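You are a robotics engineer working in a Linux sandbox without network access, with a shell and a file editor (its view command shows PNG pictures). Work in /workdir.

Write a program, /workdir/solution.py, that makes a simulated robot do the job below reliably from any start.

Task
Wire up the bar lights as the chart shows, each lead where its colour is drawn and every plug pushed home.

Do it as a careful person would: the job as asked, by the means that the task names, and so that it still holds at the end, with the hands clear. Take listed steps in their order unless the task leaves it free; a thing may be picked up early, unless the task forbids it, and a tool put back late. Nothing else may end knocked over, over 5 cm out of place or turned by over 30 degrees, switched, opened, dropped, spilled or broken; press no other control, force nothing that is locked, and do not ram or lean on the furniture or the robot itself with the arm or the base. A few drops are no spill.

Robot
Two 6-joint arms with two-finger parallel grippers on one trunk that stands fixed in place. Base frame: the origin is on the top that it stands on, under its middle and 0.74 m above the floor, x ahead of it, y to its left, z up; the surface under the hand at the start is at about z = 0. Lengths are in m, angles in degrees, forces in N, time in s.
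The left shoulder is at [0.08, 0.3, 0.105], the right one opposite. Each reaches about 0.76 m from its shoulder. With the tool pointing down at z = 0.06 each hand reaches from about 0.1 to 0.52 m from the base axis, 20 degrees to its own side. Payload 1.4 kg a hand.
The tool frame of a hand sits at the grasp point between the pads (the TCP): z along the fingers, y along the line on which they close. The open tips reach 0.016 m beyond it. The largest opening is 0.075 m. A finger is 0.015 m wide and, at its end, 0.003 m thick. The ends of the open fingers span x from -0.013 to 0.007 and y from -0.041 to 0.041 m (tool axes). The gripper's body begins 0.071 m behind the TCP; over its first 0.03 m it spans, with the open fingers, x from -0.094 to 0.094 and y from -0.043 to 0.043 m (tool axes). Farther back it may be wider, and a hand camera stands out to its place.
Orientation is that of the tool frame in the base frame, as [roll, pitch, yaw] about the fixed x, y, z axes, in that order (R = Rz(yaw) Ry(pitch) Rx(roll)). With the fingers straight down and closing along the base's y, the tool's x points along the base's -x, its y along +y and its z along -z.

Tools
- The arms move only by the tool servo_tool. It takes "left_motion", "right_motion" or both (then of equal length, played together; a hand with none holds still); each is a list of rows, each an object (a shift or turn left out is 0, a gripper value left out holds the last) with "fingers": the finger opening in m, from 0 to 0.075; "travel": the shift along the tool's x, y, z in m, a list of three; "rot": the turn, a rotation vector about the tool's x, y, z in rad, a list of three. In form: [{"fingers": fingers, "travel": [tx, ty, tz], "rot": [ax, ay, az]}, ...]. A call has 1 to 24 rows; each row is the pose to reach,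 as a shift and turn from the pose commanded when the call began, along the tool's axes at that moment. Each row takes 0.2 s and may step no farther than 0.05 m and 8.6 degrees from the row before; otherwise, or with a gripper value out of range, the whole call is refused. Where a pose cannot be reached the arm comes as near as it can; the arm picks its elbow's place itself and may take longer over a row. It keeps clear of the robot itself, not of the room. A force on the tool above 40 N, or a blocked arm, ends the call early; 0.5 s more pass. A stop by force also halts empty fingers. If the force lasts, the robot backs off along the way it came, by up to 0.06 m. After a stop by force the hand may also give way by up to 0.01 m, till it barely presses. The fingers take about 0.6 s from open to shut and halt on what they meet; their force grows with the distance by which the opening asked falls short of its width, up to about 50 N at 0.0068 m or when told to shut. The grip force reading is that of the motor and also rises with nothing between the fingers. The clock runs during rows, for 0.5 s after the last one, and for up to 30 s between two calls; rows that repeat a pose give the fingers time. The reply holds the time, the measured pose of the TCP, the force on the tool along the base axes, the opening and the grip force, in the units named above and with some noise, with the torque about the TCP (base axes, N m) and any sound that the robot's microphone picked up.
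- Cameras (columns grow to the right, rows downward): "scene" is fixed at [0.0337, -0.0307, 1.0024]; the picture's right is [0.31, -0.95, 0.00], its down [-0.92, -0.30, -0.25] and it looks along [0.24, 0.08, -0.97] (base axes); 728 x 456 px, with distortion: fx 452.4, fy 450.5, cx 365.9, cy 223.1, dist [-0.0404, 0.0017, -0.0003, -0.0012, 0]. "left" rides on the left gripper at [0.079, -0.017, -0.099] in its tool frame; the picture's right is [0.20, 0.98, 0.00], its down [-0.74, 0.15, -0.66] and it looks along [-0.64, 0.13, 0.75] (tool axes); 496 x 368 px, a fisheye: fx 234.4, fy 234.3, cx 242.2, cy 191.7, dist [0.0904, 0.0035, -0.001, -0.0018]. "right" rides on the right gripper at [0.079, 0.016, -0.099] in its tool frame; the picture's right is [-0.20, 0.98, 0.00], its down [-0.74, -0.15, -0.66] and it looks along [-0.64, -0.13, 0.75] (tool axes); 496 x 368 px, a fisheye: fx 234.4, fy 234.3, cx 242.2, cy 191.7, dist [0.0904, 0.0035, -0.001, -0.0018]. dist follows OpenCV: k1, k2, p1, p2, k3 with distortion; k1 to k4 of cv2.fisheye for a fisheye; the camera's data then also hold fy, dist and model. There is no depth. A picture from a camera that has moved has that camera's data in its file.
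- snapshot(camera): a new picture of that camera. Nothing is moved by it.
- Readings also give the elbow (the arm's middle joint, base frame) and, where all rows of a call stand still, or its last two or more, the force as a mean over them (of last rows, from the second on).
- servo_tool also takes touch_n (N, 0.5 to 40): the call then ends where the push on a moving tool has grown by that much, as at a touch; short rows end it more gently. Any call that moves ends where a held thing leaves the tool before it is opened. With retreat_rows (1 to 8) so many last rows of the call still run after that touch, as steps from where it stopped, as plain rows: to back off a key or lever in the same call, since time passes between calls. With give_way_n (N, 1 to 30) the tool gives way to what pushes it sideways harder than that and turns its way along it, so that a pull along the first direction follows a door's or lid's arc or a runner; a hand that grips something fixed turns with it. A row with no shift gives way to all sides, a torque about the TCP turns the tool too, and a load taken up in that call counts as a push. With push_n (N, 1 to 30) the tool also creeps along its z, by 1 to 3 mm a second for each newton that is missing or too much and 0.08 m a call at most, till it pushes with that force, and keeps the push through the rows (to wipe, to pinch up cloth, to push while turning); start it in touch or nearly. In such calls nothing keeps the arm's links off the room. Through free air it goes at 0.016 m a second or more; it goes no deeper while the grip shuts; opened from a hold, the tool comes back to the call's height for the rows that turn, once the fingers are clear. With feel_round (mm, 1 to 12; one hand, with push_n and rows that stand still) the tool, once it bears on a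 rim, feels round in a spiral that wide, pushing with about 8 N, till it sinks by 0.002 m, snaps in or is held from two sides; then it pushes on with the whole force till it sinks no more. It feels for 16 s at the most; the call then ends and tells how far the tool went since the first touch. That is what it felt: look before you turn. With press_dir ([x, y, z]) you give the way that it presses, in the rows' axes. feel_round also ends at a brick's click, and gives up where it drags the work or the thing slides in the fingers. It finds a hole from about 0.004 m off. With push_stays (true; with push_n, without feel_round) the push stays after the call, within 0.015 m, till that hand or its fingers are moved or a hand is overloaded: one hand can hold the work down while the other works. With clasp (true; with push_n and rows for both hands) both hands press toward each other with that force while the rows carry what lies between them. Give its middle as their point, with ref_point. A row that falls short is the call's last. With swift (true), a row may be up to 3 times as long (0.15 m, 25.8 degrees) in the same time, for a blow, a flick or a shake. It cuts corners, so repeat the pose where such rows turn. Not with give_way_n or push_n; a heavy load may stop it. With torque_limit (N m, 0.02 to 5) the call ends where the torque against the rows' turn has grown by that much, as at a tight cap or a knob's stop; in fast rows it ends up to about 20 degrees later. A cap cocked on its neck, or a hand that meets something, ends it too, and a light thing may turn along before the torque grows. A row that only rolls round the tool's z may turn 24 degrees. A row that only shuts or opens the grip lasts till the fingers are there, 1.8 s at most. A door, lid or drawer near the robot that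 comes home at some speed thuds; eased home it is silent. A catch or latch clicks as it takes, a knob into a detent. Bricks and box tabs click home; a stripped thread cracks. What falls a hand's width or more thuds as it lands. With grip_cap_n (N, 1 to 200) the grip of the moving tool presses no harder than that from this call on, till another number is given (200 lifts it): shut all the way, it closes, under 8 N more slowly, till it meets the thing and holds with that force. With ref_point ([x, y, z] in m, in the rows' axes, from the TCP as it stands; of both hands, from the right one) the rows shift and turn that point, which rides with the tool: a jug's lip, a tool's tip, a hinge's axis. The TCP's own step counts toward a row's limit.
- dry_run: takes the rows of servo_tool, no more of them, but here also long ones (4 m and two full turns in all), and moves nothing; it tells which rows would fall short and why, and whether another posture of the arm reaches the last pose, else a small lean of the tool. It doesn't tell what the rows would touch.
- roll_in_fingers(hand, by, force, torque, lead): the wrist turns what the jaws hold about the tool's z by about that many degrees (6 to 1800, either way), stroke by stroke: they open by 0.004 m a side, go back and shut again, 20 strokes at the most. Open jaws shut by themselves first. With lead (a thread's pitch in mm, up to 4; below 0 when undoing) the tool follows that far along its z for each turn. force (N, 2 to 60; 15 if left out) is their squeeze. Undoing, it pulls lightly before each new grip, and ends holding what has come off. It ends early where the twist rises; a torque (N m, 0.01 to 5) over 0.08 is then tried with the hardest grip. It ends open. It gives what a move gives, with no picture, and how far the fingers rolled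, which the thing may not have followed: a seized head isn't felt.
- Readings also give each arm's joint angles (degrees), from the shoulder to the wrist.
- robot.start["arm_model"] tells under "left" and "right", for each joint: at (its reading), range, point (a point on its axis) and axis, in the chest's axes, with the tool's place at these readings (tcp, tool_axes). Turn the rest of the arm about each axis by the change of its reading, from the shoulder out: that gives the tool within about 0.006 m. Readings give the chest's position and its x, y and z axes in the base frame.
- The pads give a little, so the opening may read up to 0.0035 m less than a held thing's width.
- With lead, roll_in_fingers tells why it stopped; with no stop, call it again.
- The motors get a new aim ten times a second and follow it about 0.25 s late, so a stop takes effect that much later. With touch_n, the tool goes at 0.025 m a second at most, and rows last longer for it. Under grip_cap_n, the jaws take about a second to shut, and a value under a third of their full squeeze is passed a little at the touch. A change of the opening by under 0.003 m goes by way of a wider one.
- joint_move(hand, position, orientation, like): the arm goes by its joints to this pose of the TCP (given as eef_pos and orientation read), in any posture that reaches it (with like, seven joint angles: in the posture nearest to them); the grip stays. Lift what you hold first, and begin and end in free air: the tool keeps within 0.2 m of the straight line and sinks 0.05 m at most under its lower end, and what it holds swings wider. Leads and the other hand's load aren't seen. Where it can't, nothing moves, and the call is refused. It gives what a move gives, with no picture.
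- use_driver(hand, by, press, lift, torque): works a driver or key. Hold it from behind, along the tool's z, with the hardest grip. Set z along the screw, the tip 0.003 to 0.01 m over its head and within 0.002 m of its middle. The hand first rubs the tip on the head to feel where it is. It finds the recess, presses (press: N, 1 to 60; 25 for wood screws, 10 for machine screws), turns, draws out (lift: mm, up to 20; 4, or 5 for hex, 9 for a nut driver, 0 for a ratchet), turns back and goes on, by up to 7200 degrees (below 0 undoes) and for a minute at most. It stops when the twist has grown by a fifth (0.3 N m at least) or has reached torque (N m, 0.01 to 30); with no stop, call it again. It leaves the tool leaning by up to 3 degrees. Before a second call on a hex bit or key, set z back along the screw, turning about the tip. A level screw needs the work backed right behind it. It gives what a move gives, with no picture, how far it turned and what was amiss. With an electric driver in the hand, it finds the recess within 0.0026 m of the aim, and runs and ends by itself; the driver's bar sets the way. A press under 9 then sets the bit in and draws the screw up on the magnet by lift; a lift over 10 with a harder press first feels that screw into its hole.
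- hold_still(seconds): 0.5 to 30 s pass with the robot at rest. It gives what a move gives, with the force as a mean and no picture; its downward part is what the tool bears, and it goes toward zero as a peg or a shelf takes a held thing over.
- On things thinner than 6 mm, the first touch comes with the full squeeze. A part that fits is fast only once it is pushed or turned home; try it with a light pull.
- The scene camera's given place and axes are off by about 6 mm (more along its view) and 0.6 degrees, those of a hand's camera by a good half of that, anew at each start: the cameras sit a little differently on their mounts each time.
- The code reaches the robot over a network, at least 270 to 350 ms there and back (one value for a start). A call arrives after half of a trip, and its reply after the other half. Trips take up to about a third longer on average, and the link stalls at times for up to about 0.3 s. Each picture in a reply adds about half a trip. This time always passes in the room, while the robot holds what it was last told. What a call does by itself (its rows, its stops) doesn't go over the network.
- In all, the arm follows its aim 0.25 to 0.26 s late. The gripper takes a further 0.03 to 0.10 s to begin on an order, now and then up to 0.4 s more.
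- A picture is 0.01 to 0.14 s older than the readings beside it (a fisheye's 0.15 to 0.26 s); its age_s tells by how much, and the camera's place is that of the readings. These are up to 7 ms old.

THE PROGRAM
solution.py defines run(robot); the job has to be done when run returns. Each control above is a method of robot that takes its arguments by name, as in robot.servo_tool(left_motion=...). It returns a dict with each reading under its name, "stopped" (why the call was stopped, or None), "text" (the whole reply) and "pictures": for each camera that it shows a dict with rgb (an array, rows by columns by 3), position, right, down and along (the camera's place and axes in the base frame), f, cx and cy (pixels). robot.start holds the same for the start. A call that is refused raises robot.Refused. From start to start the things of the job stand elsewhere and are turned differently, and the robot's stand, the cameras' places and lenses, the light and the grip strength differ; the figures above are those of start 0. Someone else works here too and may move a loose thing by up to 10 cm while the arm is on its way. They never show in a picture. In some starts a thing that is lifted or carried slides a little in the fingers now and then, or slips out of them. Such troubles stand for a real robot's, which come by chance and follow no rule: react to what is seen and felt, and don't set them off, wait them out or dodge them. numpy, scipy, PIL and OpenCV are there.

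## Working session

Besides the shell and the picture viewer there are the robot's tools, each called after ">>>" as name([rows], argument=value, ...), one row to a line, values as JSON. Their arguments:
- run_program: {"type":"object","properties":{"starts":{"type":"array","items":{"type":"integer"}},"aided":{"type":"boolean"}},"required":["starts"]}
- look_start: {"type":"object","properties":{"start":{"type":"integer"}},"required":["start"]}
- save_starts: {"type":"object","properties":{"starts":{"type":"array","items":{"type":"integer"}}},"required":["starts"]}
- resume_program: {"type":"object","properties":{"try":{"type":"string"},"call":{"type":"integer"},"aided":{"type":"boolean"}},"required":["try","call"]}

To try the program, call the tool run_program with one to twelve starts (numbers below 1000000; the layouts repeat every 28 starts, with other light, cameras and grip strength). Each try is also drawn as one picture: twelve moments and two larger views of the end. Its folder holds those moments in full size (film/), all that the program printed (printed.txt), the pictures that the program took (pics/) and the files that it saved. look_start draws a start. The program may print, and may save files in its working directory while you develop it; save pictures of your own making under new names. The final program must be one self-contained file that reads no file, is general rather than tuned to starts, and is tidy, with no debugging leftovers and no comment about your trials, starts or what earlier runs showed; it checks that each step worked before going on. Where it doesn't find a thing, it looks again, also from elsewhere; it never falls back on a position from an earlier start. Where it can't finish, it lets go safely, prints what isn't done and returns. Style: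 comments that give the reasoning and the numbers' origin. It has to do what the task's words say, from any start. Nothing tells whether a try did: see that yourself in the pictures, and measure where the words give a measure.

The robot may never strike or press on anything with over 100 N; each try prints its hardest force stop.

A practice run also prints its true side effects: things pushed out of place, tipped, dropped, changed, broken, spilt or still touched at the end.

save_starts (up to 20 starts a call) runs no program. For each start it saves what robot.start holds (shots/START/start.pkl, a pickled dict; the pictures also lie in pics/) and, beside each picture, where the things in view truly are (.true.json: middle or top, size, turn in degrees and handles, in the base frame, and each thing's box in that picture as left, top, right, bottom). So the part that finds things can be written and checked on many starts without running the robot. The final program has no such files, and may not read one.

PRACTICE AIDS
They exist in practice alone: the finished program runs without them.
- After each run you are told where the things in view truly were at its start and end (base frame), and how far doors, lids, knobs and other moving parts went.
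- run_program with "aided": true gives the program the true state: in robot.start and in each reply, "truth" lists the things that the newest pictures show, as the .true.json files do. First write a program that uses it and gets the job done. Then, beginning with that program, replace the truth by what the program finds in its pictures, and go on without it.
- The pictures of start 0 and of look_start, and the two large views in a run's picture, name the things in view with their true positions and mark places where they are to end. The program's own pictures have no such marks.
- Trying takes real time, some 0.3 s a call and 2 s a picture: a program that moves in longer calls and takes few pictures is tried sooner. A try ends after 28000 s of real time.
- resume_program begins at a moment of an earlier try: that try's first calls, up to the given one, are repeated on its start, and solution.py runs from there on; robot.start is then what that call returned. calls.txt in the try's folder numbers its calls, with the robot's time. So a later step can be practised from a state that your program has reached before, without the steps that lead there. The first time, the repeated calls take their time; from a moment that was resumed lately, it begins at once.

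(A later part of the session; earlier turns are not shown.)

>>> run_program(starts=[206,207,208,209,210,211])

```text
start 206: the program ran to its end; ended at 703 s after 399 calls; force stops 0; side effects: none; picture: runs/031_start206/film.png
truly, at the start (base frame, m): red lead middle [0.306, -0.213, 0.002]; red plug middle [0.313, -0.059, 0.007], turned 158.0 degrees; red plug middle [0.359, -0.069, 0.007], turned 169.0 degrees; green lead middle [0.225, 0.233, 0.002]; green plug middle [0.175, 0.097, 0.007], turned -179.0 degrees; green plug middle [0.223, 0.067, 0.007], turned -6.0 degrees; yellow lead middle [0.29, 0.205, 0.004]; yellow plug middle [0.351, 0.067, 0.006], turned -149.0 degrees; yellow plug middle [0.394, 0.088, 0.006], turned -149.0 degrees; blue lead middle [0.359, -0.262, 0.004]; blue plug middle [0.241, -0.152, 0.007], turned 16.0 degrees; blue plug middle [0.28, -0.144, 0.007], turned -44.0 degrees; wiring chart middle [0.687, -0.045, 0.133], turned -89.0 degrees
truly, at the end (base frame, m): red lead middle [0.298, 0.158, 0.013]; red plug middle [0.435, 0.29, 0.039], turned -77.0 degrees; red plug middle [0.435, 0.058, 0.039], turned 35.0 degrees; green lead middle [0.296, 0.123, 0.016]; green plug middle [0.438, 0.006, 0.04], turned -113.0 degrees; green plug middle [0.438, 0.175, 0.04], turned 125.0 degrees; yellow lead middle [0.296, -0.162, 0.013]; yellow plug middle [0.435, -0.098, 0.039], turned -119.0 degrees; yellow plug middle [0.435, -0.225, 0.039], turned 94.0 degrees; blue lead middle [0.352, -0.201, 0.028]; blue plug middle [0.436, -0.35, 0.04], turned 92.0 degrees; blue plug middle [0.435, -0.046, 0.039], turned 168.0 degrees
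Trying again: the plug isn't where it was.

start 207: the program ran to its end; ended at 638 s after 376 calls; force stops 0; side effects: none; picture: runs/031_start207/film.png
truly, at the start (base frame, m): red lead middle [0.39, -0.145, 0.003]; red plug middle [0.335, -0.005, 0.007], turned -125.0 degrees; red plug middle [0.376, 0.01, 0.007], turned -178.0 degrees; green lead middle [0.274, 0.304, 0.002]; green plug middle [0.208, 0.163, 0.007], turned 151.0 degrees; green plug middle [0.252, 0.15, 0.007], turned -12.0 degrees; yellow lead middle [0.398, 0.344, 0.002]; yellow plug middle [0.378, 0.22, 0.007], turned 113.0 degrees; yellow plug middle [0.413, 0.191, 0.007], turned 127.0 degrees; blue lead middle [0.34, -0.073, 0.004]; blue plug middle [0.24, 0.044, 0.007], turned 33.0 degrees; blue plug middle [0.279, 0.068, 0.007], turned 33.0 degrees; wiring chart middle [0.685, 0.142, 0.133], turned -91.0 degrees
truly, at the end (base frame, m): red lead middle [0.298, 0.258, 0.015]; red plug middle [0.435, 0.39, 0.041], turned -100.0 degrees; red plug middle [0.435, 0.158, 0.039], turned 79.0 degrees; green lead middle [0.291, 0.196, 0.014]; green plug middle [0.438, 0.106, 0.04], turned -167.0 degrees; green plug middle [0.438, 0.275, 0.04], turned 88.0 degrees; yellow lead middle [0.305, -0.049, 0.014]; yellow plug middle [0.435, 0.001, 0.039], turned 104.0 degrees; yellow plug middle [0.435, -0.125, 0.039], turned 103.0 degrees; blue lead middle [0.344, -0.079, 0.023]; blue plug middle [0.436, 0.054, 0.039], turned -94.0 degrees; blue plug middle [0.436, -0.25, 0.04], turned -90.0 degrees; rinser star middle [0.28, -0.81, 0.008], turned -78.0 degrees
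Trying again: the fingers didn't close on the plug alone.
Trying again: the plug slipped out of the fingers.

start 208: the program ran to its end; ended at 756 s after 438 calls; force stops 0; side effects: none; picture: runs/031_start208/film.png
truly, at the start (base frame, m): red lead middle [0.284, -0.136, 0.002]; red plug middle [0.282, 0.018, 0.007], turned 97.0 degrees; red plug middle [0.328, 0.011, 0.007], turned 41.0 degrees; green lead middle [0.335, 0.359, 0.004]; green plug middle [0.257, 0.221, 0.007], turned -128.0 degrees; green plug middle [0.302, 0.209, 0.007], turned 170.0 degrees; yellow lead middle [0.322, 0.264, 0.002]; yellow plug middle [0.362, 0.113, 0.007], turned 70.0 degrees; yellow plug middle [0.403, 0.139, 0.007], turned 17.0 degrees; blue lead middle [0.305, -0.299, 0.004]; blue plug middle [0.234, -0.164, 0.007], turned -77.0 degrees; blue plug middle [0.272, -0.149, 0.007], turned -108.0 degrees; wiring chart middle [0.675, 0.018, 0.133], turned -88.0 degrees
truly, at the end (base frame, m): red lead middle [0.303, 0.211, 0.015]; red plug middle [0.435, 0.34, 0.039], turned -77.0 degrees; red plug middle [0.436, 0.108, 0.039], turned -75.0 degrees; green lead middle [0.291, 0.138, 0.014]; green plug middle [0.438, 0.056, 0.04], turned -96.0 degrees; green plug middle [0.438, 0.225, 0.04], turned -114.0 degrees; yellow lead middle [0.304, -0.085, 0.013]; yellow plug middle [0.435, -0.174, 0.04], turned 93.0 degrees; yellow plug middle [0.435, -0.048, 0.039], turned -105.0 degrees; blue lead middle [0.329, -0.146, 0.019]; blue plug middle [0.435, 0.003, 0.039], turned 88.0 degrees; blue plug middle [0.436, -0.3, 0.04], turned 48.0 degrees; rinser star middle [0.28, -0.86, 0.008], turned -78.0 degrees
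Trying again: the fingers didn't close on the plug alone.
Trying again: the plug slipped out of the fingers.
Trying again: the plug isn't where it was.

start 209: the program ran to its end; ended at 751 s after 458 calls; force stops 0; side effects: none; picture: runs/031_start209/film.png
truly, at the start (base frame, m): red lead middle [0.36, -0.241, 0.002]; red plug middle [0.325, -0.092, 0.007], turned 15.0 degrees; red plug middle [0.371, -0.088, 0.007], turned 172.0 degrees; green lead middle [0.219, 0.172, 0.003]; green plug middle [0.166, 0.026, 0.006], turned -13.0 degrees; green plug middle [0.211, 0.015, 0.006], turned -9.0 degrees; yellow lead middle [0.266, 0.261, 0.003]; yellow plug middle [0.327, 0.12, 0.007], turned -156.0 degrees; yellow plug middle [0.366, 0.143, 0.007], turned 52.0 degrees; blue lead middle [0.207, -0.086, 0.002]; blue plug middle [0.275, 0.052, 0.007], turned 136.0 degrees; blue plug middle [0.313, 0.026, 0.007], turned -27.0 degrees; wiring chart middle [0.671, 0.052, 0.133], turned -89.0 degrees
truly, at the end (base frame, m): red lead middle [0.325, 0.176, 0.016]; red plug middle [0.436, 0.34, 0.04], turned -84.0 degrees; red plug middle [0.435, 0.108, 0.039], turned 70.0 degrees; green lead middle [0.384, 0.121, 0.021]; green plug middle [0.438, 0.056, 0.04], turned -92.0 degrees; green plug middle [0.438, 0.225, 0.04], turned -90.0 degrees; yellow lead middle [0.352, -0.023, 0.022]; yellow plug middle [0.435, -0.174, 0.04], turned 94.0 degrees; yellow plug middle [0.435, -0.047, 0.039], turned 124.0 degrees; blue lead middle [0.309, -0.145, 0.014]; blue plug middle [0.436, 0.004, 0.039], turned -21.0 degrees; blue plug middle [0.436, -0.3, 0.04], turned 78.0 degrees; rinser star middle [0.28, -0.86, 0.008], turned -78.0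 degrees
Trying again: a plug was pulled out of its socket.
Trying again: the fingers didn't close on the plug alone.

start 210: the program ran to its end; ended at 542 s after 337 calls; force stops 0; side effects: none; picture: runs/031_start210/film.png
truly, at the start (base frame, m): red lead middle [0.396, -0.268, 0.002]; red plug middle [0.363, -0.126, 0.007], turned 172.0 degrees; red plug middle [0.406, -0.111, 0.007], turned 82.0 degrees; green lead middle [0.198, 0.179, 0.002]; green plug middle [0.196, 0.023, 0.007], turned 175.0 degrees; green plug middle [0.242, 0.029, 0.007], turned 12.0 degrees; yellow lead middle [0.338, 0.161, 0.002]; yellow plug middle [0.342, 0.007, 0.007], turned -175.0 degrees; yellow plug middle [0.387, 0.015, 0.007], turned 47.0 degrees; blue lead middle [0.191, -0.319, 0.002]; blue plug middle [0.2, -0.166, 0.007], turned 160.0 degrees; blue plug middle [0.245, -0.175, 0.007], turned -5.0 degrees; wiring chart middle [0.669, -0.065, 0.133], turned -89.0 degrees
truly, at the end (base frame, m): red lead middle [0.345, 0.166, 0.024]; red plug middle [0.436, 0.24, 0.039], turned 20.0 degrees; red plug middle [0.435, 0.009, 0.039], turned 72.0 degrees; green lead middle [0.301, -0.001, 0.016]; green plug middle [0.438, -0.044, 0.04], turned -111.0 degrees; green plug middle [0.437, 0.125, 0.04], turned -110.0 degrees; yellow lead middle [0.309, -0.161, 0.027]; yellow plug middle [0.436, -0.148, 0.04], turned 97.0 degrees; yellow plug middle [0.436, -0.275, 0.041], turned -88.0 degrees; blue lead middle [0.307, -0.249, 0.014]; blue plug middle [0.436, -0.096, 0.039], turned -25.0 degrees; blue plug middle [0.436, -0.4, 0.04], turned -88.0 degrees
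Trying again: the plug isn't where it was.
Trying again: the plug isn't where it was.

start 211: the program ran to its end; ended at 558 s after 346 calls; force stops 0; side effects: none; picture: runs/031_start211/film.png
truly, at the start (base frame, m): red lead middle [0.384, -0.234, 0.002]; red plug middle [0.319, -0.107, 0.007], turned -169.0 degrees; red plug middle [0.356, -0.08, 0.007], turned 108.0 degrees; green lead middle [0.313, 0.154, 0.002]; green plug middle [0.331, 0.0, 0.007], turned 179.0 degrees; green plug middle [0.376, 0.012, 0.007], turned 21.0 degrees; yellow lead middle [0.267, 0.246, 0.003]; yellow plug middle [0.292, 0.098, 0.006], turned -162.0 degrees; yellow plug middle [0.338, 0.106, 0.006], turned -162.0 degrees; blue lead middle [0.269, -0.154, 0.002]; blue plug middle [0.246, -0.008, 0.007], turned 179.0 degrees; blue plug middle [0.291, 0.001, 0.007], turned 31.0 degrees; wiring chart middle [0.683, -0.016, 0.133], turned -90.0 degrees
truly, at the end (base frame, m): red lead middle [0.303, 0.243, 0.014]; red plug middle [0.435, 0.34, 0.039], turned 85.0 degrees; red plug middle [0.435, 0.108, 0.039], turned 71.0 degrees; green lead middle [0.318, 0.095, 0.015]; green plug middle [0.438, 0.056, 0.04], turned -97.0 degrees; green plug middle [0.438, 0.225, 0.04], turned -91.0 degrees; yellow lead middle [0.357, -0.016, 0.023]; yellow plug middle [0.436, -0.175, 0.04], turned -90.0 degrees; yellow plug middle [0.435, -0.048, 0.039], turned -118.0 degrees; blue lead middle [0.307, -0.142, 0.016]; blue plug middle [0.436, 0.004, 0.039], turned 61.0 degrees; blue plug middle [0.436, -0.3, 0.04], turned -29.0 degrees; rinser star middle [0.28, -0.86, 0.008], turned -78.0 degrees
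```

View /workdir/runs/030_start205/film.png

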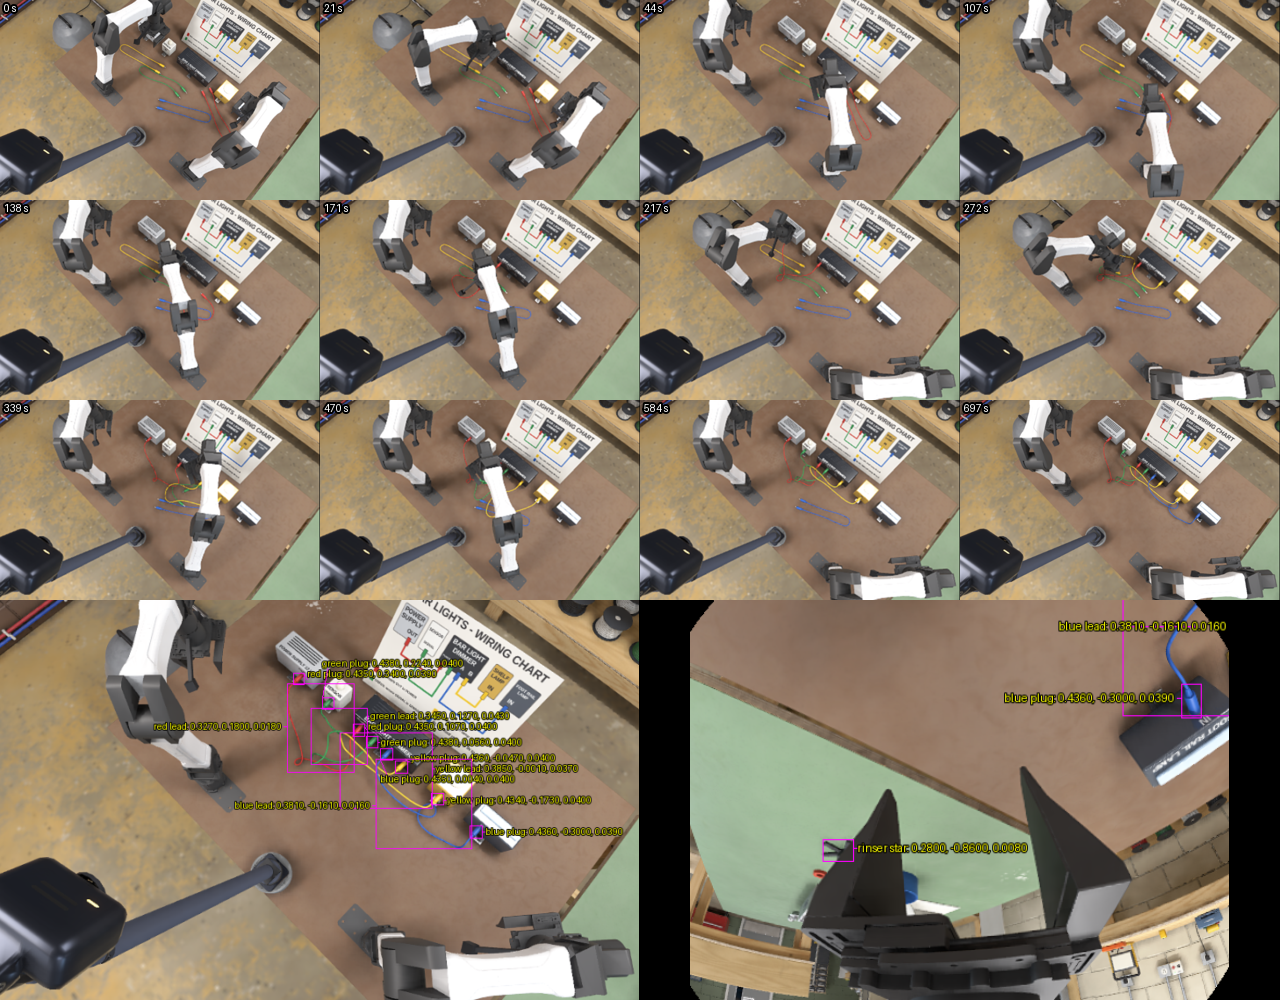

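View /workdir/runs/030_start200/film.png

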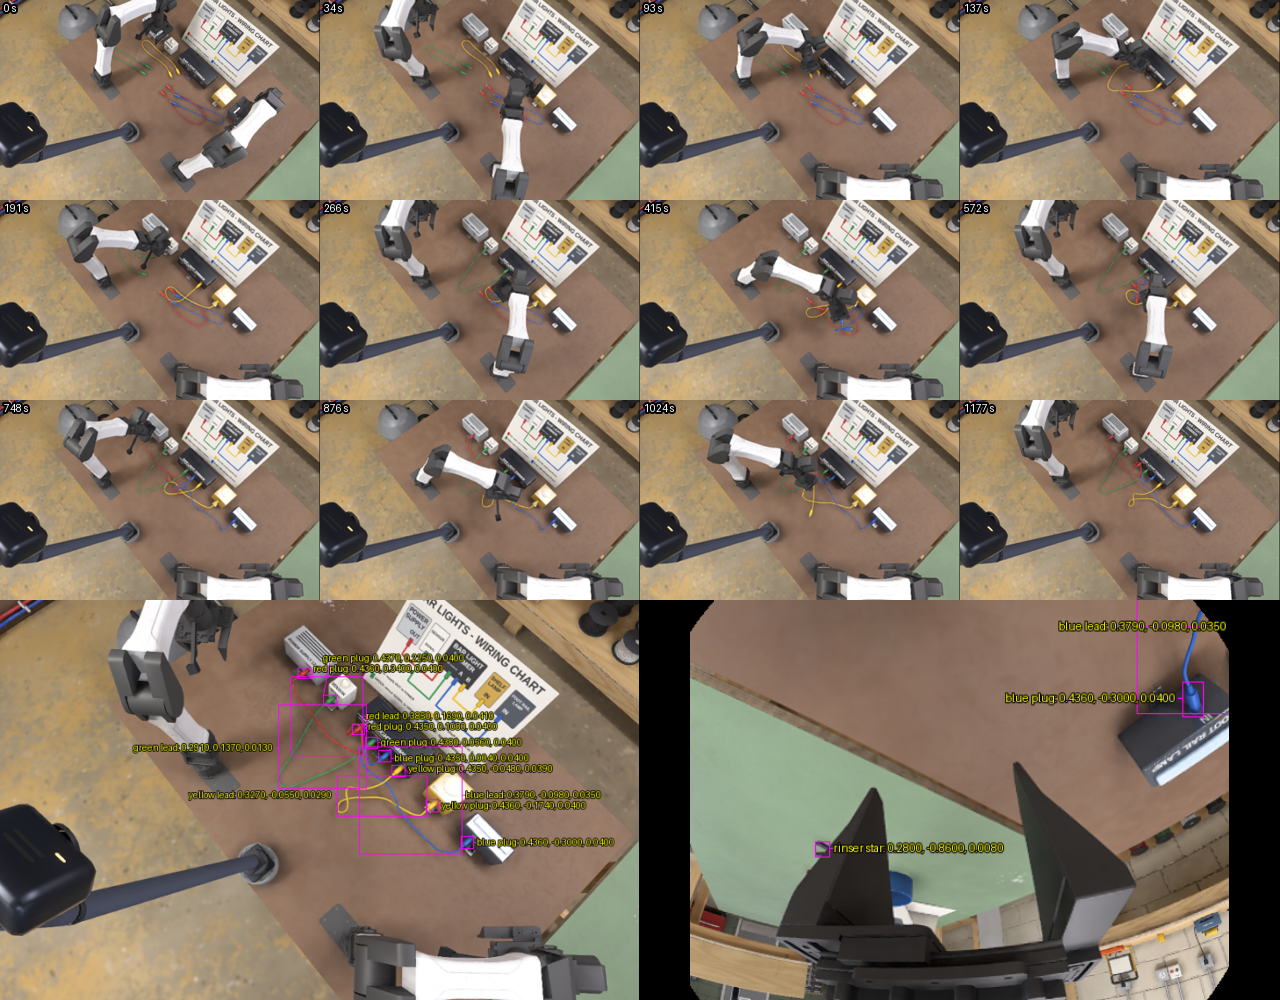

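```bash
cd /workdir && ls runs/030_start205 runs/030_start205/film && grep -n -i -E "stop|force" runs/030_start205/calls.txt | head -20; head -5 runs/030_start205/calls.txt; ls runs/030_start205/pics | wc -l
```

```text
runs/030_start205:
calls.txt
film
film.png
pics
printed.txt
solution.py

runs/030_start205/film:
00_0s.png
01_21s.png
02_44s.png
03_107s.png
04_138s.png
05_171s.png
06_217s.png
07_272s.png
08_339s.png
09_470s.png
10_584s.png
11_697s.png
1 0.9 s joint_move
2 2.9 s servo_tool
3 3.2 s snapshot
4 5.7 s servo_tool
5 6.1 s snapshot
254
```

```bash
cd /workdir && grep -n -B4 -A4 joint_move runs/030_start205/calls.txt | head -150; cmp solution.py runs/030_start205/solution.py && echo same; ls runs/030_start205/pics | head -8
```

```text
1:1 0.9 s joint_move
2-2 2.9 s servo_tool
3-3 3.2 s snapshot
4-4 5.7 s servo_tool
5-5 6.1 s snapshot
--
19-19 23.5 s snapshot
20-20 25.2 s servo_tool
21-21 25.5 s snapshot
22-22 27.8 s servo_tool
23:23 28.9 s joint_move
24-24 30.8 s servo_tool
25-25 31.2 s snapshot
26-26 33.7 s servo_tool
27-27 34.0 s snapshot
--
279-279 483.0 s servo_tool
280-280 484.2 s servo_tool
281-281 485.3 s servo_tool
282-282 485.6 s snapshot
283:283 487.8 s joint_move
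284-284 490.0 s servo_tool
285-285 490.3 s snapshot
286-286 494.3 s servo_tool
287-287 494.7 s snapshot
same
000_left.json
000_left.png
000_right.json
000_right.png
000_scene.json
000_scene.png
003_left.json
003_left.png
```

>>> run_program(starts=[212,213,214,215,216,217])

```text
start 212: the program ran to its end; ended at 503 s after 304 calls; force stops 0; side effects: none; picture: runs/032_start212/film.png
truly, at the start (base frame, m): red lead middle [0.336, -0.109, 0.004]; red plug middle [0.369, 0.041, 0.007], turned -27.0 degrees; red plug middle [0.399, 0.029, 0.006], turned -12.0 degrees; green lead middle [0.318, 0.359, 0.003]; green plug middle [0.308, 0.203, 0.006], turned -176.0 degrees; green plug middle [0.354, 0.207, 0.006], turned -176.0 degrees; yellow lead middle [0.347, 0.29, 0.002]; yellow plug middle [0.335, 0.136, 0.007], turned 178.0 degrees; yellow plug middle [0.381, 0.14, 0.007], turned 23.0 degrees; blue lead middle [0.327, -0.076, 0.003]; blue plug middle [0.245, 0.054, 0.007], turned 30.0 degrees; blue plug middle [0.286, 0.071, 0.007], turned -171.0 degrees; wiring chart middle [0.677, 0.013, 0.133], turned -91.0 degrees
truly, at the end (base frame, m): red lead middle [0.392, 0.146, 0.022]; red plug middle [0.435, 0.339, 0.039], turned -84.0 degrees; red plug middle [0.435, 0.107, 0.039], turned 83.0 degrees; green lead middle [0.385, 0.213, 0.017]; green plug middle [0.438, 0.056, 0.04], turned -90.0 degrees; green plug middle [0.438, 0.225, 0.04], turned -89.0 degrees; yellow lead middle [0.302, -0.084, 0.013]; yellow plug middle [0.436, -0.174, 0.04], turned 89.0 degrees; yellow plug middle [0.436, -0.048, 0.04], turned -97.0 degrees; blue lead middle [0.397, -0.103, 0.026]; blue plug middle [0.436, -0.3, 0.04], turned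 89.0 degrees; blue plug middle [0.436, 0.004, 0.04], turned -89.0 degrees; rinser star middle [0.28, -0.86, 0.008], turned -78.0 degrees

start 213: the program ran to its end; ended at 484 s after 302 calls; force stops 0; side effects: none; picture: runs/032_start213/film.png
truly, at the start (base frame, m): red lead middle [0.309, -0.217, 0.002]; red plug middle [0.349, -0.069, 0.007], turned 133.0 degrees; red plug middle [0.391, -0.087, 0.007], turned -15.0 degrees; green lead middle [0.323, 0.328, 0.002]; green plug middle [0.221, 0.208, 0.007], turned 129.0 degrees; green plug middle [0.262, 0.186, 0.007], turned 146.0 degrees; yellow lead middle [0.363, 0.297, 0.004]; yellow plug middle [0.32, 0.15, 0.006], turned 165.0 degrees; yellow plug middle [0.366, 0.143, 0.006], turned 175.0 degrees; blue lead middle [0.355, -0.287, 0.004]; blue plug middle [0.242, -0.178, 0.007], turned -28.0 degrees; blue plug middle [0.272, -0.164, 0.007], turned -99.0 degrees; wiring chart middle [0.68, 0.084, 0.133], turned -91.0 degrees
truly, at the end (base frame, m): red lead middle [0.296, 0.212, 0.017]; red plug middle [0.435, 0.34, 0.039], turned 69.0 degrees; red plug middle [0.435, 0.108, 0.04], turned 82.0 degrees; green lead middle [0.296, 0.172, 0.015]; green plug middle [0.438, 0.056, 0.04], turned -93.0 degrees; green plug middle [0.437, 0.225, 0.04], turned -101.0 degrees; yellow lead middle [0.29, -0.098, 0.011]; yellow plug middle [0.435, -0.176, 0.039], turned 100.0 degrees; yellow plug middle [0.435, -0.048, 0.039], turned 115.0 degrees; blue lead middle [0.328, -0.147, 0.019]; blue plug middle [0.436, -0.3, 0.04], turned 86.0 degrees; blue plug middle [0.435, 0.004, 0.039], turned 71.0 degrees; rinser star middle [0.28, -0.86, 0.008], turned -78.0 degrees

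start 214: the program ran to its end; ended at 787 s after 443 calls; force stops 0; side effects: none; picture: runs/032_start214/film.png
truly, at the start (base frame, m): red lead middle [0.305, -0.171, 0.005]; red plug middle [0.34, -0.017, 0.006], turned 157.0 degrees; red plug middle [0.388, -0.046, 0.006], turned 165.0 degrees; green lead middle [0.271, 0.276, 0.002]; green plug middle [0.191, 0.142, 0.007], turned 145.0 degrees; green plug middle [0.233, 0.125, 0.007], turned -18.0 degrees; yellow lead middle [0.395, 0.224, 0.003]; yellow plug middle [0.334, 0.087, 0.007], turned 157.0 degrees; yellow plug middle [0.378, 0.074, 0.007], turned -6.0 degrees; blue lead middle [0.267, -0.108, 0.003]; blue plug middle [0.185, 0.021, 0.006], turned -154.0 degrees; blue plug middle [0.225, 0.04, 0.006], turned -162.0 degrees; wiring chart middle [0.674, 0.007, 0.133], turned -92.0 degrees
truly, at the end (base frame, m): red lead middle [0.387, 0.137, 0.026]; red plug middle [0.435, 0.339, 0.04], turned 76.0 degrees; red plug middle [0.436, 0.108, 0.039], turned 83.0 degrees; green lead middle [0.29, 0.14, 0.016]; green plug middle [0.438, 0.056, 0.04], turned -92.0 degrees; green plug middle [0.438, 0.225, 0.04], turned -96.0 degrees; yellow lead middle [0.404, -0.036, 0.02]; yellow plug middle [0.436, -0.048, 0.04], turned 90.0 degrees; yellow plug middle [0.435, -0.175, 0.039], turned 93.0 degrees; blue lead middle [0.4, -0.104, 0.015]; blue plug middle [0.436, 0.004, 0.039], turned 90.0 degrees; blue plug middle [0.435, -0.3, 0.039], turned 76.0 degrees; rinser star middle [0.28, -0.86, 0.008], turned -78.0 degrees
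Trying again: the fingers didn't close on the plug alone.
Trying again: the plug isn't where it was.
Trying again: the plug isn't where it was.
Trying again: the plug isn't where it was.
Trying again: the plug isn't where it was.

start 215: the program ran to its end; ended at 760 s after 476 calls; force stops 0; side effects: none; picture: runs/032_start215/film.png
truly, at the start (base frame, m): red lead middle [0.377, -0.197, 0.002]; red plug middle [0.354, -0.053, 0.007], turned 167.0 degrees; red plug middle [0.399, -0.042, 0.007], turned 77.0 degrees; green lead middle [0.245, 0.182, 0.002]; green plug middle [0.285, 0.031, 0.007], turned -169.0 degrees; green plug middle [0.328, 0.049, 0.007], turned 28.0 degrees; yellow lead middle [0.37, 0.302, 0.002]; yellow plug middle [0.401, 0.172, 0.007], turned 171.0 degrees; yellow plug middle [0.42, 0.156, 0.007], turned -20.0 degrees; blue lead middle [0.183, -0.137, 0.002]; blue plug middle [0.169, 0.016, 0.007], turned 169.0 degrees; blue plug middle [0.215, 0.013, 0.007], turned 4.0 degrees; wiring chart middle [0.69, 0.011, 0.133], turned -89.0 degrees
truly, at the end (base frame, m): red lead middle [0.323, 0.225, 0.02]; red plug middle [0.436, 0.108, 0.039], turned 57.0 degrees; red plug middle [0.436, 0.339, 0.04], turned -88.0 degrees; green lead middle [0.291, 0.146, 0.017]; green plug middle [0.438, 0.056, 0.039], turned -94.0 degrees; green plug middle [0.438, 0.225, 0.04], turned 91.0 degrees; yellow lead middle [0.315, -0.059, 0.022]; yellow plug middle [0.435, -0.048, 0.039], turned 161.0 degrees; yellow plug middle [0.435, -0.174, 0.04], turned -91.0 degrees; blue lead middle [0.326, -0.148, 0.018]; blue plug middle [0.435, -0.3, 0.039], turned 1.0 degrees; blue plug middle [0.436, 0.004, 0.039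], turned -65.0 degrees; rinser star middle [0.28, -0.86, 0.008], turned -78.0 degrees
Trying again: the fingers didn't close on the plug alone.

start 216: the program ran to its end; ended at 491 s after 305 calls; force stops 0; side effects: none; picture: runs/032_start216/film.png
truly, at the start (base frame, m): red lead middle [0.376, -0.103, 0.002]; red plug middle [0.321, 0.041, 0.007], turned 22.0 degrees; red plug middle [0.366, 0.051, 0.007], turned -180.0 degrees; green lead middle [0.257, 0.262, 0.002]; green plug middle [0.241, 0.107, 0.007], turned 169.0 degrees; green plug middle [0.287, 0.109, 0.007], turned 7.0 degrees; yellow lead middle [0.344, 0.272, 0.002]; yellow plug middle [0.384, 0.124, 0.007], turned -162.0 degrees; yellow plug middle [0.426, 0.142, 0.007], turned 65.0 degrees; blue lead middle [0.279, -0.174, 0.002]; blue plug middle [0.184, -0.054, 0.007], turned -158.0 degrees; blue plug middle [0.223, -0.031, 0.007], turned 37.0 degrees; wiring chart middle [0.686, 0.054, 0.133], turned -92.0 degrees
truly, at the end (base frame, m): red lead middle [0.299, 0.204, 0.015]; red plug middle [0.435, 0.34, 0.039], turned -75.0 degrees; red plug middle [0.435, 0.108, 0.039], turned 82.0 degrees; green lead middle [0.294, 0.165, 0.014]; green plug middle [0.437, 0.056, 0.039], turned 95.0 degrees; green plug middle [0.438, 0.225, 0.04], turned 105.0 degrees; yellow lead middle [0.305, -0.09, 0.016]; yellow plug middle [0.435, -0.049, 0.04], turned -91.0 degrees; yellow plug middle [0.435, -0.175, 0.039], turned 107.0 degrees; blue lead middle [0.306, -0.15, 0.017]; blue plug middle [0.435, 0.004, 0.039], turned 21.0 degrees; blue plug middle [0.436, -0.3, 0.04], turned -81.0 degrees; rinser star middle [0.28, -0.86, 0.008], turned -78.0 degrees

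start 217: the program ran to its end; ended at 522 s after 324 calls; force stops 0; side effects: none; picture: runs/032_start217/film.png
truly, at the start (base frame, m): red lead middle [0.337, -0.263, 0.002]; red plug middle [0.321, -0.111, 0.007], turned 7.0 degrees; red plug middle [0.367, -0.113, 0.007], turned 165.0 degrees; green lead middle [0.221, 0.349, 0.002]; green plug middle [0.226, 0.193, 0.007], turned 177.0 degrees; green plug middle [0.271, 0.201, 0.007], turned 15.0 degrees; yellow lead middle [0.354, 0.249, 0.002]; yellow plug middle [0.36, 0.095, 0.007], turned -175.0 degrees; yellow plug middle [0.405, 0.103, 0.007], turned 48.0 degrees; blue lead middle [0.212, -0.087, 0.002]; blue plug middle [0.173, 0.062, 0.007], turned 178.0 degrees; blue plug middle [0.219, 0.066, 0.007], turned 13.0 degrees; wiring chart middle [0.658, 0.084, 0.133], turned -85.0 degrees
truly, at the end (base frame, m): red lead middle [0.36, 0.163, 0.021]; red plug middle [0.435, 0.109, 0.039], turned -70.0 degrees; red plug middle [0.435, 0.34, 0.039], turned 72.0 degrees; green lead middle [0.289, 0.144, 0.015]; green plug middle [0.438, 0.056, 0.039], turned -137.0 degrees; green plug middle [0.436, 0.225, 0.04], turned -99.0 degrees; yellow lead middle [0.366, -0.029, 0.024]; yellow plug middle [0.436, -0.048, 0.039], turned -135.0 degrees; yellow plug middle [0.436, -0.175, 0.04], turned 90.0 degrees; blue lead middle [0.307, -0.149, 0.016]; blue plug middle [0.436, 0.004, 0.04], turned -95.0 degrees; blue plug middle [0.436, -0.3, 0.04], turned -94.0 degrees; rinser star middle [0.28, -0.86, 0.008], turned -78.0 degrees
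```

>>> run_program(starts=[218,219,220,221,222])

```text
start 218: the program ran to its end; ended at 561 s after 350 calls; force stops 0; side effects: none; picture: runs/033_start218/film.png
truly, at the start (base frame, m): red lead middle [0.36, -0.259, 0.002]; red plug middle [0.335, -0.108, 0.007], turned 15.0 degrees; red plug middle [0.381, -0.107, 0.007], turned 164.0 degrees; green lead middle [0.261, 0.152, 0.002]; green plug middle [0.302, 0.002, 0.007], turned -169.0 degrees; green plug middle [0.344, 0.02, 0.007], turned 29.0 degrees; yellow lead middle [0.378, 0.302, 0.002]; yellow plug middle [0.403, 0.179, 0.007], turned 147.0 degrees; yellow plug middle [0.447, 0.163, 0.007], turned -8.0 degrees; blue lead middle [0.26, -0.104, 0.002]; blue plug middle [0.177, 0.025, 0.007], turned -163.0 degrees; blue plug middle [0.218, 0.044, 0.007], turned 31.0 degrees; wiring chart middle [0.688, 0.083, 0.133], turned -91.0 degrees
truly, at the end (base frame, m): red lead middle [0.301, 0.198, 0.013]; red plug middle [0.435, 0.34, 0.039], turned -82.0 degrees; red plug middle [0.435, 0.108, 0.039], turned 72.0 degrees; green lead middle [0.295, 0.168, 0.015]; green plug middle [0.438, 0.056, 0.039], turned -102.0 degrees; green plug middle [0.438, 0.225, 0.04], turned -91.0 degrees; yellow lead middle [0.318, -0.094, 0.016]; yellow plug middle [0.436, -0.175, 0.039], turned 107.0 degrees; yellow plug middle [0.436, -0.048, 0.04], turned 95.0 degrees; blue lead middle [0.306, -0.149, 0.017]; blue plug middle [0.436, 0.004, 0.04], turned -72.0 degrees; blue plug middle [0.436, -0.3, 0.04], turned 81.0 degrees; rinser star middle [0.28, -0.86, 0.008], turned -78.0 degrees
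Trying again: the fingers didn't close on the plug alone.

start 219: the program ran to its end; ended at 498 s after 316 calls; force stops 0; side effects: none; picture: runs/033_start219/film.png
truly, at the start (base frame, m): red lead middle [0.371, -0.214, 0.002]; red plug middle [0.381, -0.067, 0.007], turned 153.0 degrees; red plug middle [0.427, -0.067, 0.007], turned 60.0 degrees; green lead middle [0.185, 0.237, 0.002]; green plug middle [0.238, 0.09, 0.007], turned -164.0 degrees; green plug middle [0.279, 0.112, 0.007], turned 33.0 degrees; yellow lead middle [0.337, 0.223, 0.002]; yellow plug middle [0.356, 0.07, 0.007], turned -170.0 degrees; yellow plug middle [0.401, 0.083, 0.007], turned 53.0 degrees; blue lead middle [0.225, -0.236, 0.002]; blue plug middle [0.222, -0.083, 0.007], turned 165.0 degrees; blue plug middle [0.267, -0.088, 0.007], turned 0.0 degrees; wiring chart middle [0.676, 0.023, 0.133], turned -89.0 degrees
truly, at the end (base frame, m): red lead middle [0.329, 0.256, 0.019]; red plug middle [0.435, 0.389, 0.039], turned -12.0 degrees; red plug middle [0.435, 0.159, 0.039], turned 85.0 degrees; green lead middle [0.3, 0.191, 0.021]; green plug middle [0.438, 0.275, 0.04], turned 111.0 degrees; green plug middle [0.438, 0.106, 0.04], turned 96.0 degrees; yellow lead middle [0.296, -0.051, 0.014]; yellow plug middle [0.436, 0.002, 0.039], turned 135.0 degrees; yellow plug middle [0.436, -0.125, 0.04], turned -98.0 degrees; blue lead middle [0.306, -0.099, 0.016]; blue plug middle [0.435, 0.054, 0.039], turned -57.0 degrees; blue plug middle [0.436, -0.25, 0.039], turned -82.0 degrees; rinser star middle [0.28, -0.81, 0.008], turned -78.0 degrees
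Trying again: the fingers didn't close on the plug alone.

start 220: the program ran to its end; ended at 536 s after 343 calls; force stops 0; side effects: none; picture: runs/033_start220/film.png
truly, at the start (base frame, m): red lead middle [0.356, -0.207, 0.003]; red plug middle [0.373, -0.054, 0.007], turned -14.0 degrees; red plug middle [0.417, -0.07, 0.007], turned -16.0 degrees; green lead middle [0.235, 0.156, 0.002]; green plug middle [0.212, 0.002, 0.007], turned 167.0 degrees; green plug middle [0.259, 0.002, 0.007], turned 5.0 degrees; yellow lead middle [0.408, 0.204, 0.002]; yellow plug middle [0.361, 0.076, 0.007], turned 121.0 degrees; yellow plug middle [0.398, 0.048, 0.007], turned 101.0 degrees; blue lead middle [0.339, -0.3, 0.002]; blue plug middle [0.297, -0.152, 0.007], turned 178.0 degrees; blue plug middle [0.343, -0.146, 0.007], turned -179.0 degrees; wiring chart middle [0.666, 0.03, 0.133], turned -89.0 degrees
truly, at the end (base frame, m): red lead middle [0.298, 0.208, 0.014]; red plug middle [0.435, 0.34, 0.039], turned 28.0 degrees; red plug middle [0.435, 0.108, 0.039], turned 83.0 degrees; green lead middle [0.291, 0.156, 0.015]; green plug middle [0.438, 0.056, 0.04], turned 86.0 degrees; green plug middle [0.438, 0.225, 0.04], turned -126.0 degrees; yellow lead middle [0.292, -0.127, 0.01]; yellow plug middle [0.435, -0.175, 0.039], turned 97.0 degrees; yellow plug middle [0.435, -0.048, 0.039], turned 105.0 degrees; blue lead middle [0.307, -0.15, 0.016]; blue plug middle [0.435, 0.004, 0.039], turned -28.0 degrees; blue plug middle [0.436, -0.3, 0.04], turned -86.0 degrees; rinser star middle [0.28, -0.86, 0.008], turned -78.0 degrees

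start 221: the program ran to its end; ended at 501 s after 319 calls; force stops 0; side effects: none; picture: runs/033_start221/film.png
truly, at the start (base frame, m): red lead middle [0.381, -0.186, 0.002]; red plug middle [0.398, -0.054, 0.007], turned 170.0 degrees; red plug middle [0.442, -0.042, 0.007], turned 27.0 degrees; green lead middle [0.285, 0.337, 0.002]; green plug middle [0.242, 0.187, 0.007], turned 160.0 degrees; green plug middle [0.288, 0.181, 0.007], turned -3.0 degrees; yellow lead middle [0.349, 0.265, 0.002]; yellow plug middle [0.319, 0.114, 0.007], turned 172.0 degrees; yellow plug middle [0.366, 0.112, 0.007], turned 35.0 degrees; blue lead middle [0.238, -0.071, 0.002]; blue plug middle [0.2, 0.078, 0.007], turned 178.0 degrees; blue plug middle [0.246, 0.083, 0.007], turned 13.0 degrees; wiring chart middle [0.678, 0.08, 0.133], turned -89.0 degrees
truly, at the end (base frame, m): red lead middle [0.324, 0.279, 0.015]; red plug middle [0.435, 0.158, 0.039], turned 84.0 degrees; red plug middle [0.435, 0.39, 0.039], turned 47.0 degrees; green lead middle [0.293, 0.208, 0.013]; green plug middle [0.438, 0.106, 0.039], turned 111.0 degrees; green plug middle [0.438, 0.275, 0.04], turned 155.0 degrees; yellow lead middle [0.291, -0.066, 0.016]; yellow plug middle [0.436, -0.126, 0.04], turned 94.0 degrees; yellow plug middle [0.435, 0.002, 0.039], turned 111.0 degrees; blue lead middle [0.344, -0.105, 0.022]; blue plug middle [0.436, 0.054, 0.039], turned 87.0 degrees; blue plug middle [0.436, -0.25, 0.04], turned -72.0 degrees; rinser star middle [0.28, -0.81, 0.008], turned -78.0 degrees

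start 222: the program ran to its end; ended at 675 s after 407 calls; force stops 0; side effects: none; picture: runs/033_start222/film.png
truly, at the start (base frame, m): red lead middle [0.239, -0.047, 0.003]; red plug middle [0.293, 0.092, 0.006], turned -19.0 degrees; red plug middle [0.334, 0.077, 0.006], turned -31.0 degrees; green lead middle [0.28, 0.445, 0.002]; green plug middle [0.246, 0.292, 0.007], turned 163.0 degrees; green plug middle [0.292, 0.289, 0.007], turned 1.0 degrees; yellow lead middle [0.385, 0.386, 0.002]; yellow plug middle [0.371, 0.24, 0.007], turned 156.0 degrees; yellow plug middle [0.416, 0.232, 0.007], turned 115.0 degrees; blue lead middle [0.208, -0.136, 0.004]; blue plug middle [0.194, 0.015, 0.007], turned -8.0 degrees; blue plug middle [0.251, 0.015, 0.007], turned -36.0 degrees; wiring chart middle [0.655, 0.224, 0.133], turned -82.0 degrees
truly, at the end (base frame, m): red lead middle [0.315, 0.32, 0.012]; red plug middle [0.436, 0.44, 0.039], turned 61.0 degrees; red plug middle [0.435, 0.208, 0.039], turned 71.0 degrees; green lead middle [0.289, 0.244, 0.016]; green plug middle [0.437, 0.156, 0.04], turned -95.0 degrees; green plug middle [0.437, 0.325, 0.04], turned -96.0 degrees; yellow lead middle [0.289, -0.014, 0.013]; yellow plug middle [0.435, -0.075, 0.039], turned -96.0 degrees; yellow plug middle [0.435, 0.052, 0.039], turned 101.0 degrees; blue lead middle [0.352, -0.056, 0.031]; blue plug middle [0.436, 0.104, 0.039], turned -89.0 degrees; blue plug middle [0.435, -0.2, 0.039], turned -90.0 degrees; rinser star middle [0.28, -0.76, 0.008], turned -78.0 degrees; splash ring middle [0.42, -0.83, 0.022], turned -90.0 degrees
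```

>>> run_program(starts=[223,224,225,226,227])

```text
start 223: the program ran to its end; ended at 498 s after 314 calls; force stops 0; side effects: none; picture: runs/034_start223/film.png
truly, at the start (base frame, m): red lead middle [0.368, -0.255, 0.002]; red plug middle [0.315, -0.119, 0.007], turned 180.0 degrees; red plug middle [0.356, -0.098, 0.007], turned 91.0 degrees; green lead middle [0.191, 0.115, 0.002]; green plug middle [0.206, -0.04, 0.007], turned -179.0 degrees; green plug middle [0.25, -0.029, 0.007], turned 19.0 degrees; yellow lead middle [0.328, 0.153, 0.002]; yellow plug middle [0.307, 0.0, 0.007], turned 176.0 degrees; yellow plug middle [0.354, 0.001, 0.007], turned 38.0 degrees; blue lead middle [0.169, -0.321, 0.002]; blue plug middle [0.211, -0.173, 0.007], turned 147.0 degrees; blue plug middle [0.253, -0.192, 0.007], turned -17.0 degrees; wiring chart middle [0.67, -0.013, 0.133], turned -84.0 degrees
truly, at the end (base frame, m): red lead middle [0.298, 0.169, 0.013]; red plug middle [0.435, 0.29, 0.039], turned -89.0 degrees; red plug middle [0.435, 0.058, 0.039], turned 72.0 degrees; green lead middle [0.289, 0.094, 0.016]; green plug middle [0.438, 0.006, 0.04], turned 110.0 degrees; green plug middle [0.437, 0.175, 0.04], turned 99.0 degrees; yellow lead middle [0.288, -0.156, 0.013]; yellow plug middle [0.435, -0.225, 0.039], turned 95.0 degrees; yellow plug middle [0.435, -0.098, 0.039], turned 108.0 degrees; blue lead middle [0.306, -0.199, 0.016]; blue plug middle [0.435, -0.046, 0.039], turned -51.0 degrees; blue plug middle [0.436, -0.35, 0.039], turned 74.0 degrees

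start 224: the program ran to its end; ended at 641 s after 388 calls; force stops 0; side effects: none; picture: runs/034_start224/film.png
truly, at the start (base frame, m): red lead middle [0.38, -0.183, 0.002]; red plug middle [0.317, -0.052, 0.007], turned -176.0 degrees; red plug middle [0.356, -0.028, 0.007], turned 95.0 degrees; green lead middle [0.226, 0.167, 0.002]; green plug middle [0.238, 0.012, 0.007], turned -180.0 degrees; green plug middle [0.283, 0.022, 0.007], turned 18.0 degrees; yellow lead middle [0.393, 0.276, 0.002]; yellow plug middle [0.368, 0.132, 0.007], turned 150.0 degrees; yellow plug middle [0.413, 0.12, 0.007], turned 112.0 degrees; blue lead middle [0.221, -0.208, 0.002]; blue plug middle [0.184, -0.058, 0.007], turned 177.0 degrees; blue plug middle [0.23, -0.054, 0.007], turned 12.0 degrees; wiring chart middle [0.678, 0.002, 0.133], turned -89.0 degrees
truly, at the end (base frame, m): red lead middle [0.304, 0.195, 0.017]; red plug middle [0.435, 0.34, 0.039], turned -87.0 degrees; red plug middle [0.436, 0.108, 0.04], turned -12.0 degrees; green lead middle [0.307, 0.159, 0.015]; green plug middle [0.438, 0.225, 0.04], turned 103.0 degrees; green plug middle [0.438, 0.056, 0.039], turned 98.0 degrees; yellow lead middle [0.306, -0.097, 0.014]; yellow plug middle [0.435, -0.175, 0.039], turned 98.0 degrees; yellow plug middle [0.436, -0.048, 0.04], turned 95.0 degrees; blue lead middle [0.306, -0.149, 0.017]; blue plug middle [0.436, 0.004, 0.039], turned -19.0 degrees; blue plug middle [0.436, -0.3, 0.04], turned -73.0 degrees; rinser star middle [0.28, -0.86, 0.008], turned -78.0 degrees

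start 225: the program ran to its end; ended at 623 s after 369 calls; force stops 0; side effects: none; picture: runs/034_start225/film.png
truly, at the start (base frame, m): red lead middle [0.381, -0.338, 0.002]; red plug middle [0.395, -0.209, 0.007], turned 172.0 degrees; red plug middle [0.438, -0.194, 0.007], turned 37.0 degrees; green lead middle [0.34, 0.149, 0.002]; green plug middle [0.237, 0.031, 0.007], turned 139.0 degrees; green plug middle [0.274, 0.01, 0.007], turned -5.0 degrees; yellow lead middle [0.328, 0.079, 0.006]; yellow plug middle [0.278, -0.058, 0.007], turned -41.0 degrees; yellow plug middle [0.294, -0.074, 0.007], turned -16.0 degrees; blue lead middle [0.189, -0.283, 0.002]; blue plug middle [0.201, -0.13, 0.007], turned 159.0 degrees; blue plug middle [0.246, -0.14, 0.007], turned -6.0 degrees; wiring chart middle [0.675, -0.17, 0.133], turned -84.0 degrees
truly, at the end (base frame, m): red lead middle [0.36, 0.178, 0.02]; red plug middle [0.435, 0.008, 0.039], turned 80.0 degrees; red plug middle [0.436, 0.24, 0.039], turned -45.0 degrees; green lead middle [0.291, 0.046, 0.015]; green plug middle [0.438, -0.044, 0.039], turned 160.0 degrees; green plug middle [0.438, 0.125, 0.04], turned 168.0 degrees; yellow lead middle [0.361, -0.19, 0.016]; yellow plug middle [0.435, -0.148, 0.039], turned -83.0 degrees; yellow plug middle [0.435, -0.275, 0.039], turned 83.0 degrees; blue lead middle [0.331, -0.248, 0.015]; blue plug middle [0.436, -0.4, 0.039], turned 67.0 degrees; blue plug middle [0.436, -0.096, 0.039], turned 62.0 degrees
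Trying again: the fingers didn't close on the plug alone.

start 226: the program ran to its end; ended at 578 s after 348 calls; force stops 0; side effects: none; picture: runs/034_start226/film.png
truly, at the start (base frame, m): red lead middle [0.348, -0.144, 0.002]; red plug middle [0.329, 0.009, 0.007], turned 12.0 degrees; red plug middle [0.375, 0.007, 0.007], turned 162.0 degrees; green lead middle [0.227, 0.227, 0.002]; green plug middle [0.237, 0.072, 0.007], turned 179.0 degrees; green plug middle [0.282, 0.081, 0.007], turned 17.0 degrees; yellow lead middle [0.387, 0.279, 0.002]; yellow plug middle [0.397, 0.152, 0.007], turned 131.0 degrees; yellow plug middle [0.439, 0.134, 0.007], turned 141.0 degrees; blue lead middle [0.222, -0.202, 0.002]; blue plug middle [0.259, -0.053, 0.007], turned 150.0 degrees; blue plug middle [0.301, -0.07, 0.007], turned -16.0 degrees; wiring chart middle [0.69, 0.07, 0.133], turned -90.0 degrees
truly, at the end (base frame, m): red lead middle [0.32, 0.226, 0.014]; red plug middle [0.435, 0.108, 0.039], turned 80.0 degrees; red plug middle [0.435, 0.34, 0.039], turned -85.0 degrees; green lead middle [0.302, 0.145, 0.016]; green plug middle [0.437, 0.225, 0.04], turned 149.0 degrees; green plug middle [0.438, 0.056, 0.04], turned -93.0 degrees; yellow lead middle [0.34, -0.18, 0.021]; yellow plug middle [0.436, -0.048, 0.039], turned 95.0 degrees; yellow plug middle [0.435, -0.175, 0.039], turned 96.0 degrees; blue lead middle [0.308, -0.146, 0.015]; blue plug middle [0.436, 0.004, 0.039], turned 57.0 degrees; blue plug middle [0.436, -0.3, 0.04], turned 39.0 degrees; rinser star middle [0.28, -0.86, 0.008], turned -78.0 degrees

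start 227: the program ran to its end; ended at 677 s after 412 calls; force stops 0; side effects: none; picture: runs/034_start227/film.png
truly, at the start (base frame, m): red lead middle [0.4, -0.097, 0.003]; red plug middle [0.333, 0.036, 0.007], turned -158.0 degrees; red plug middle [0.375, 0.056, 0.007], turned -159.0 degrees; green lead middle [0.257, 0.316, 0.002]; green plug middle [0.179, 0.181, 0.007], turned 146.0 degrees; green plug middle [0.222, 0.164, 0.007], turned -17.0 degrees; yellow lead middle [0.363, 0.372, 0.002]; yellow plug middle [0.328, 0.229, 0.007], turned 151.0 degrees; yellow plug middle [0.372, 0.215, 0.007], turned 104.0 degrees; blue lead middle [0.288, -0.043, 0.002]; blue plug middle [0.176, 0.063, 0.007], turned -155.0 degrees; blue plug middle [0.213, 0.091, 0.007], turned 63.0 degrees; wiring chart middle [0.674, 0.089, 0.133], turned -92.0 degrees
truly, at the end (base frame, m): red lead middle [0.341, 0.248, 0.02]; red plug middle [0.435, 0.439, 0.04], turned -85.0 degrees; red plug middle [0.436, 0.208, 0.04], turned 90.0 degrees; green lead middle [0.289, 0.245, 0.015]; green plug middle [0.438, 0.156, 0.039], turned -106.0 degrees; green plug middle [0.436, 0.325, 0.04], turned -101.0 degrees; yellow lead middle [0.413, -0.039, 0.03]; yellow plug middle [0.436, 0.052, 0.039], turned 90.0 degrees; yellow plug middle [0.436, -0.075, 0.04], turned 84.0 degrees; blue lead middle [0.307, -0.049, 0.015]; blue plug middle [0.435, 0.104, 0.039], turned -67.0 degrees; blue plug middle [0.436, -0.2, 0.04], turned -88.0 degrees; rinser star middle [0.28, -0.76, 0.008], turned -78.0 degrees; splash ring middle [0.42, -0.83, 0.022], turned -90.0 degrees
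```

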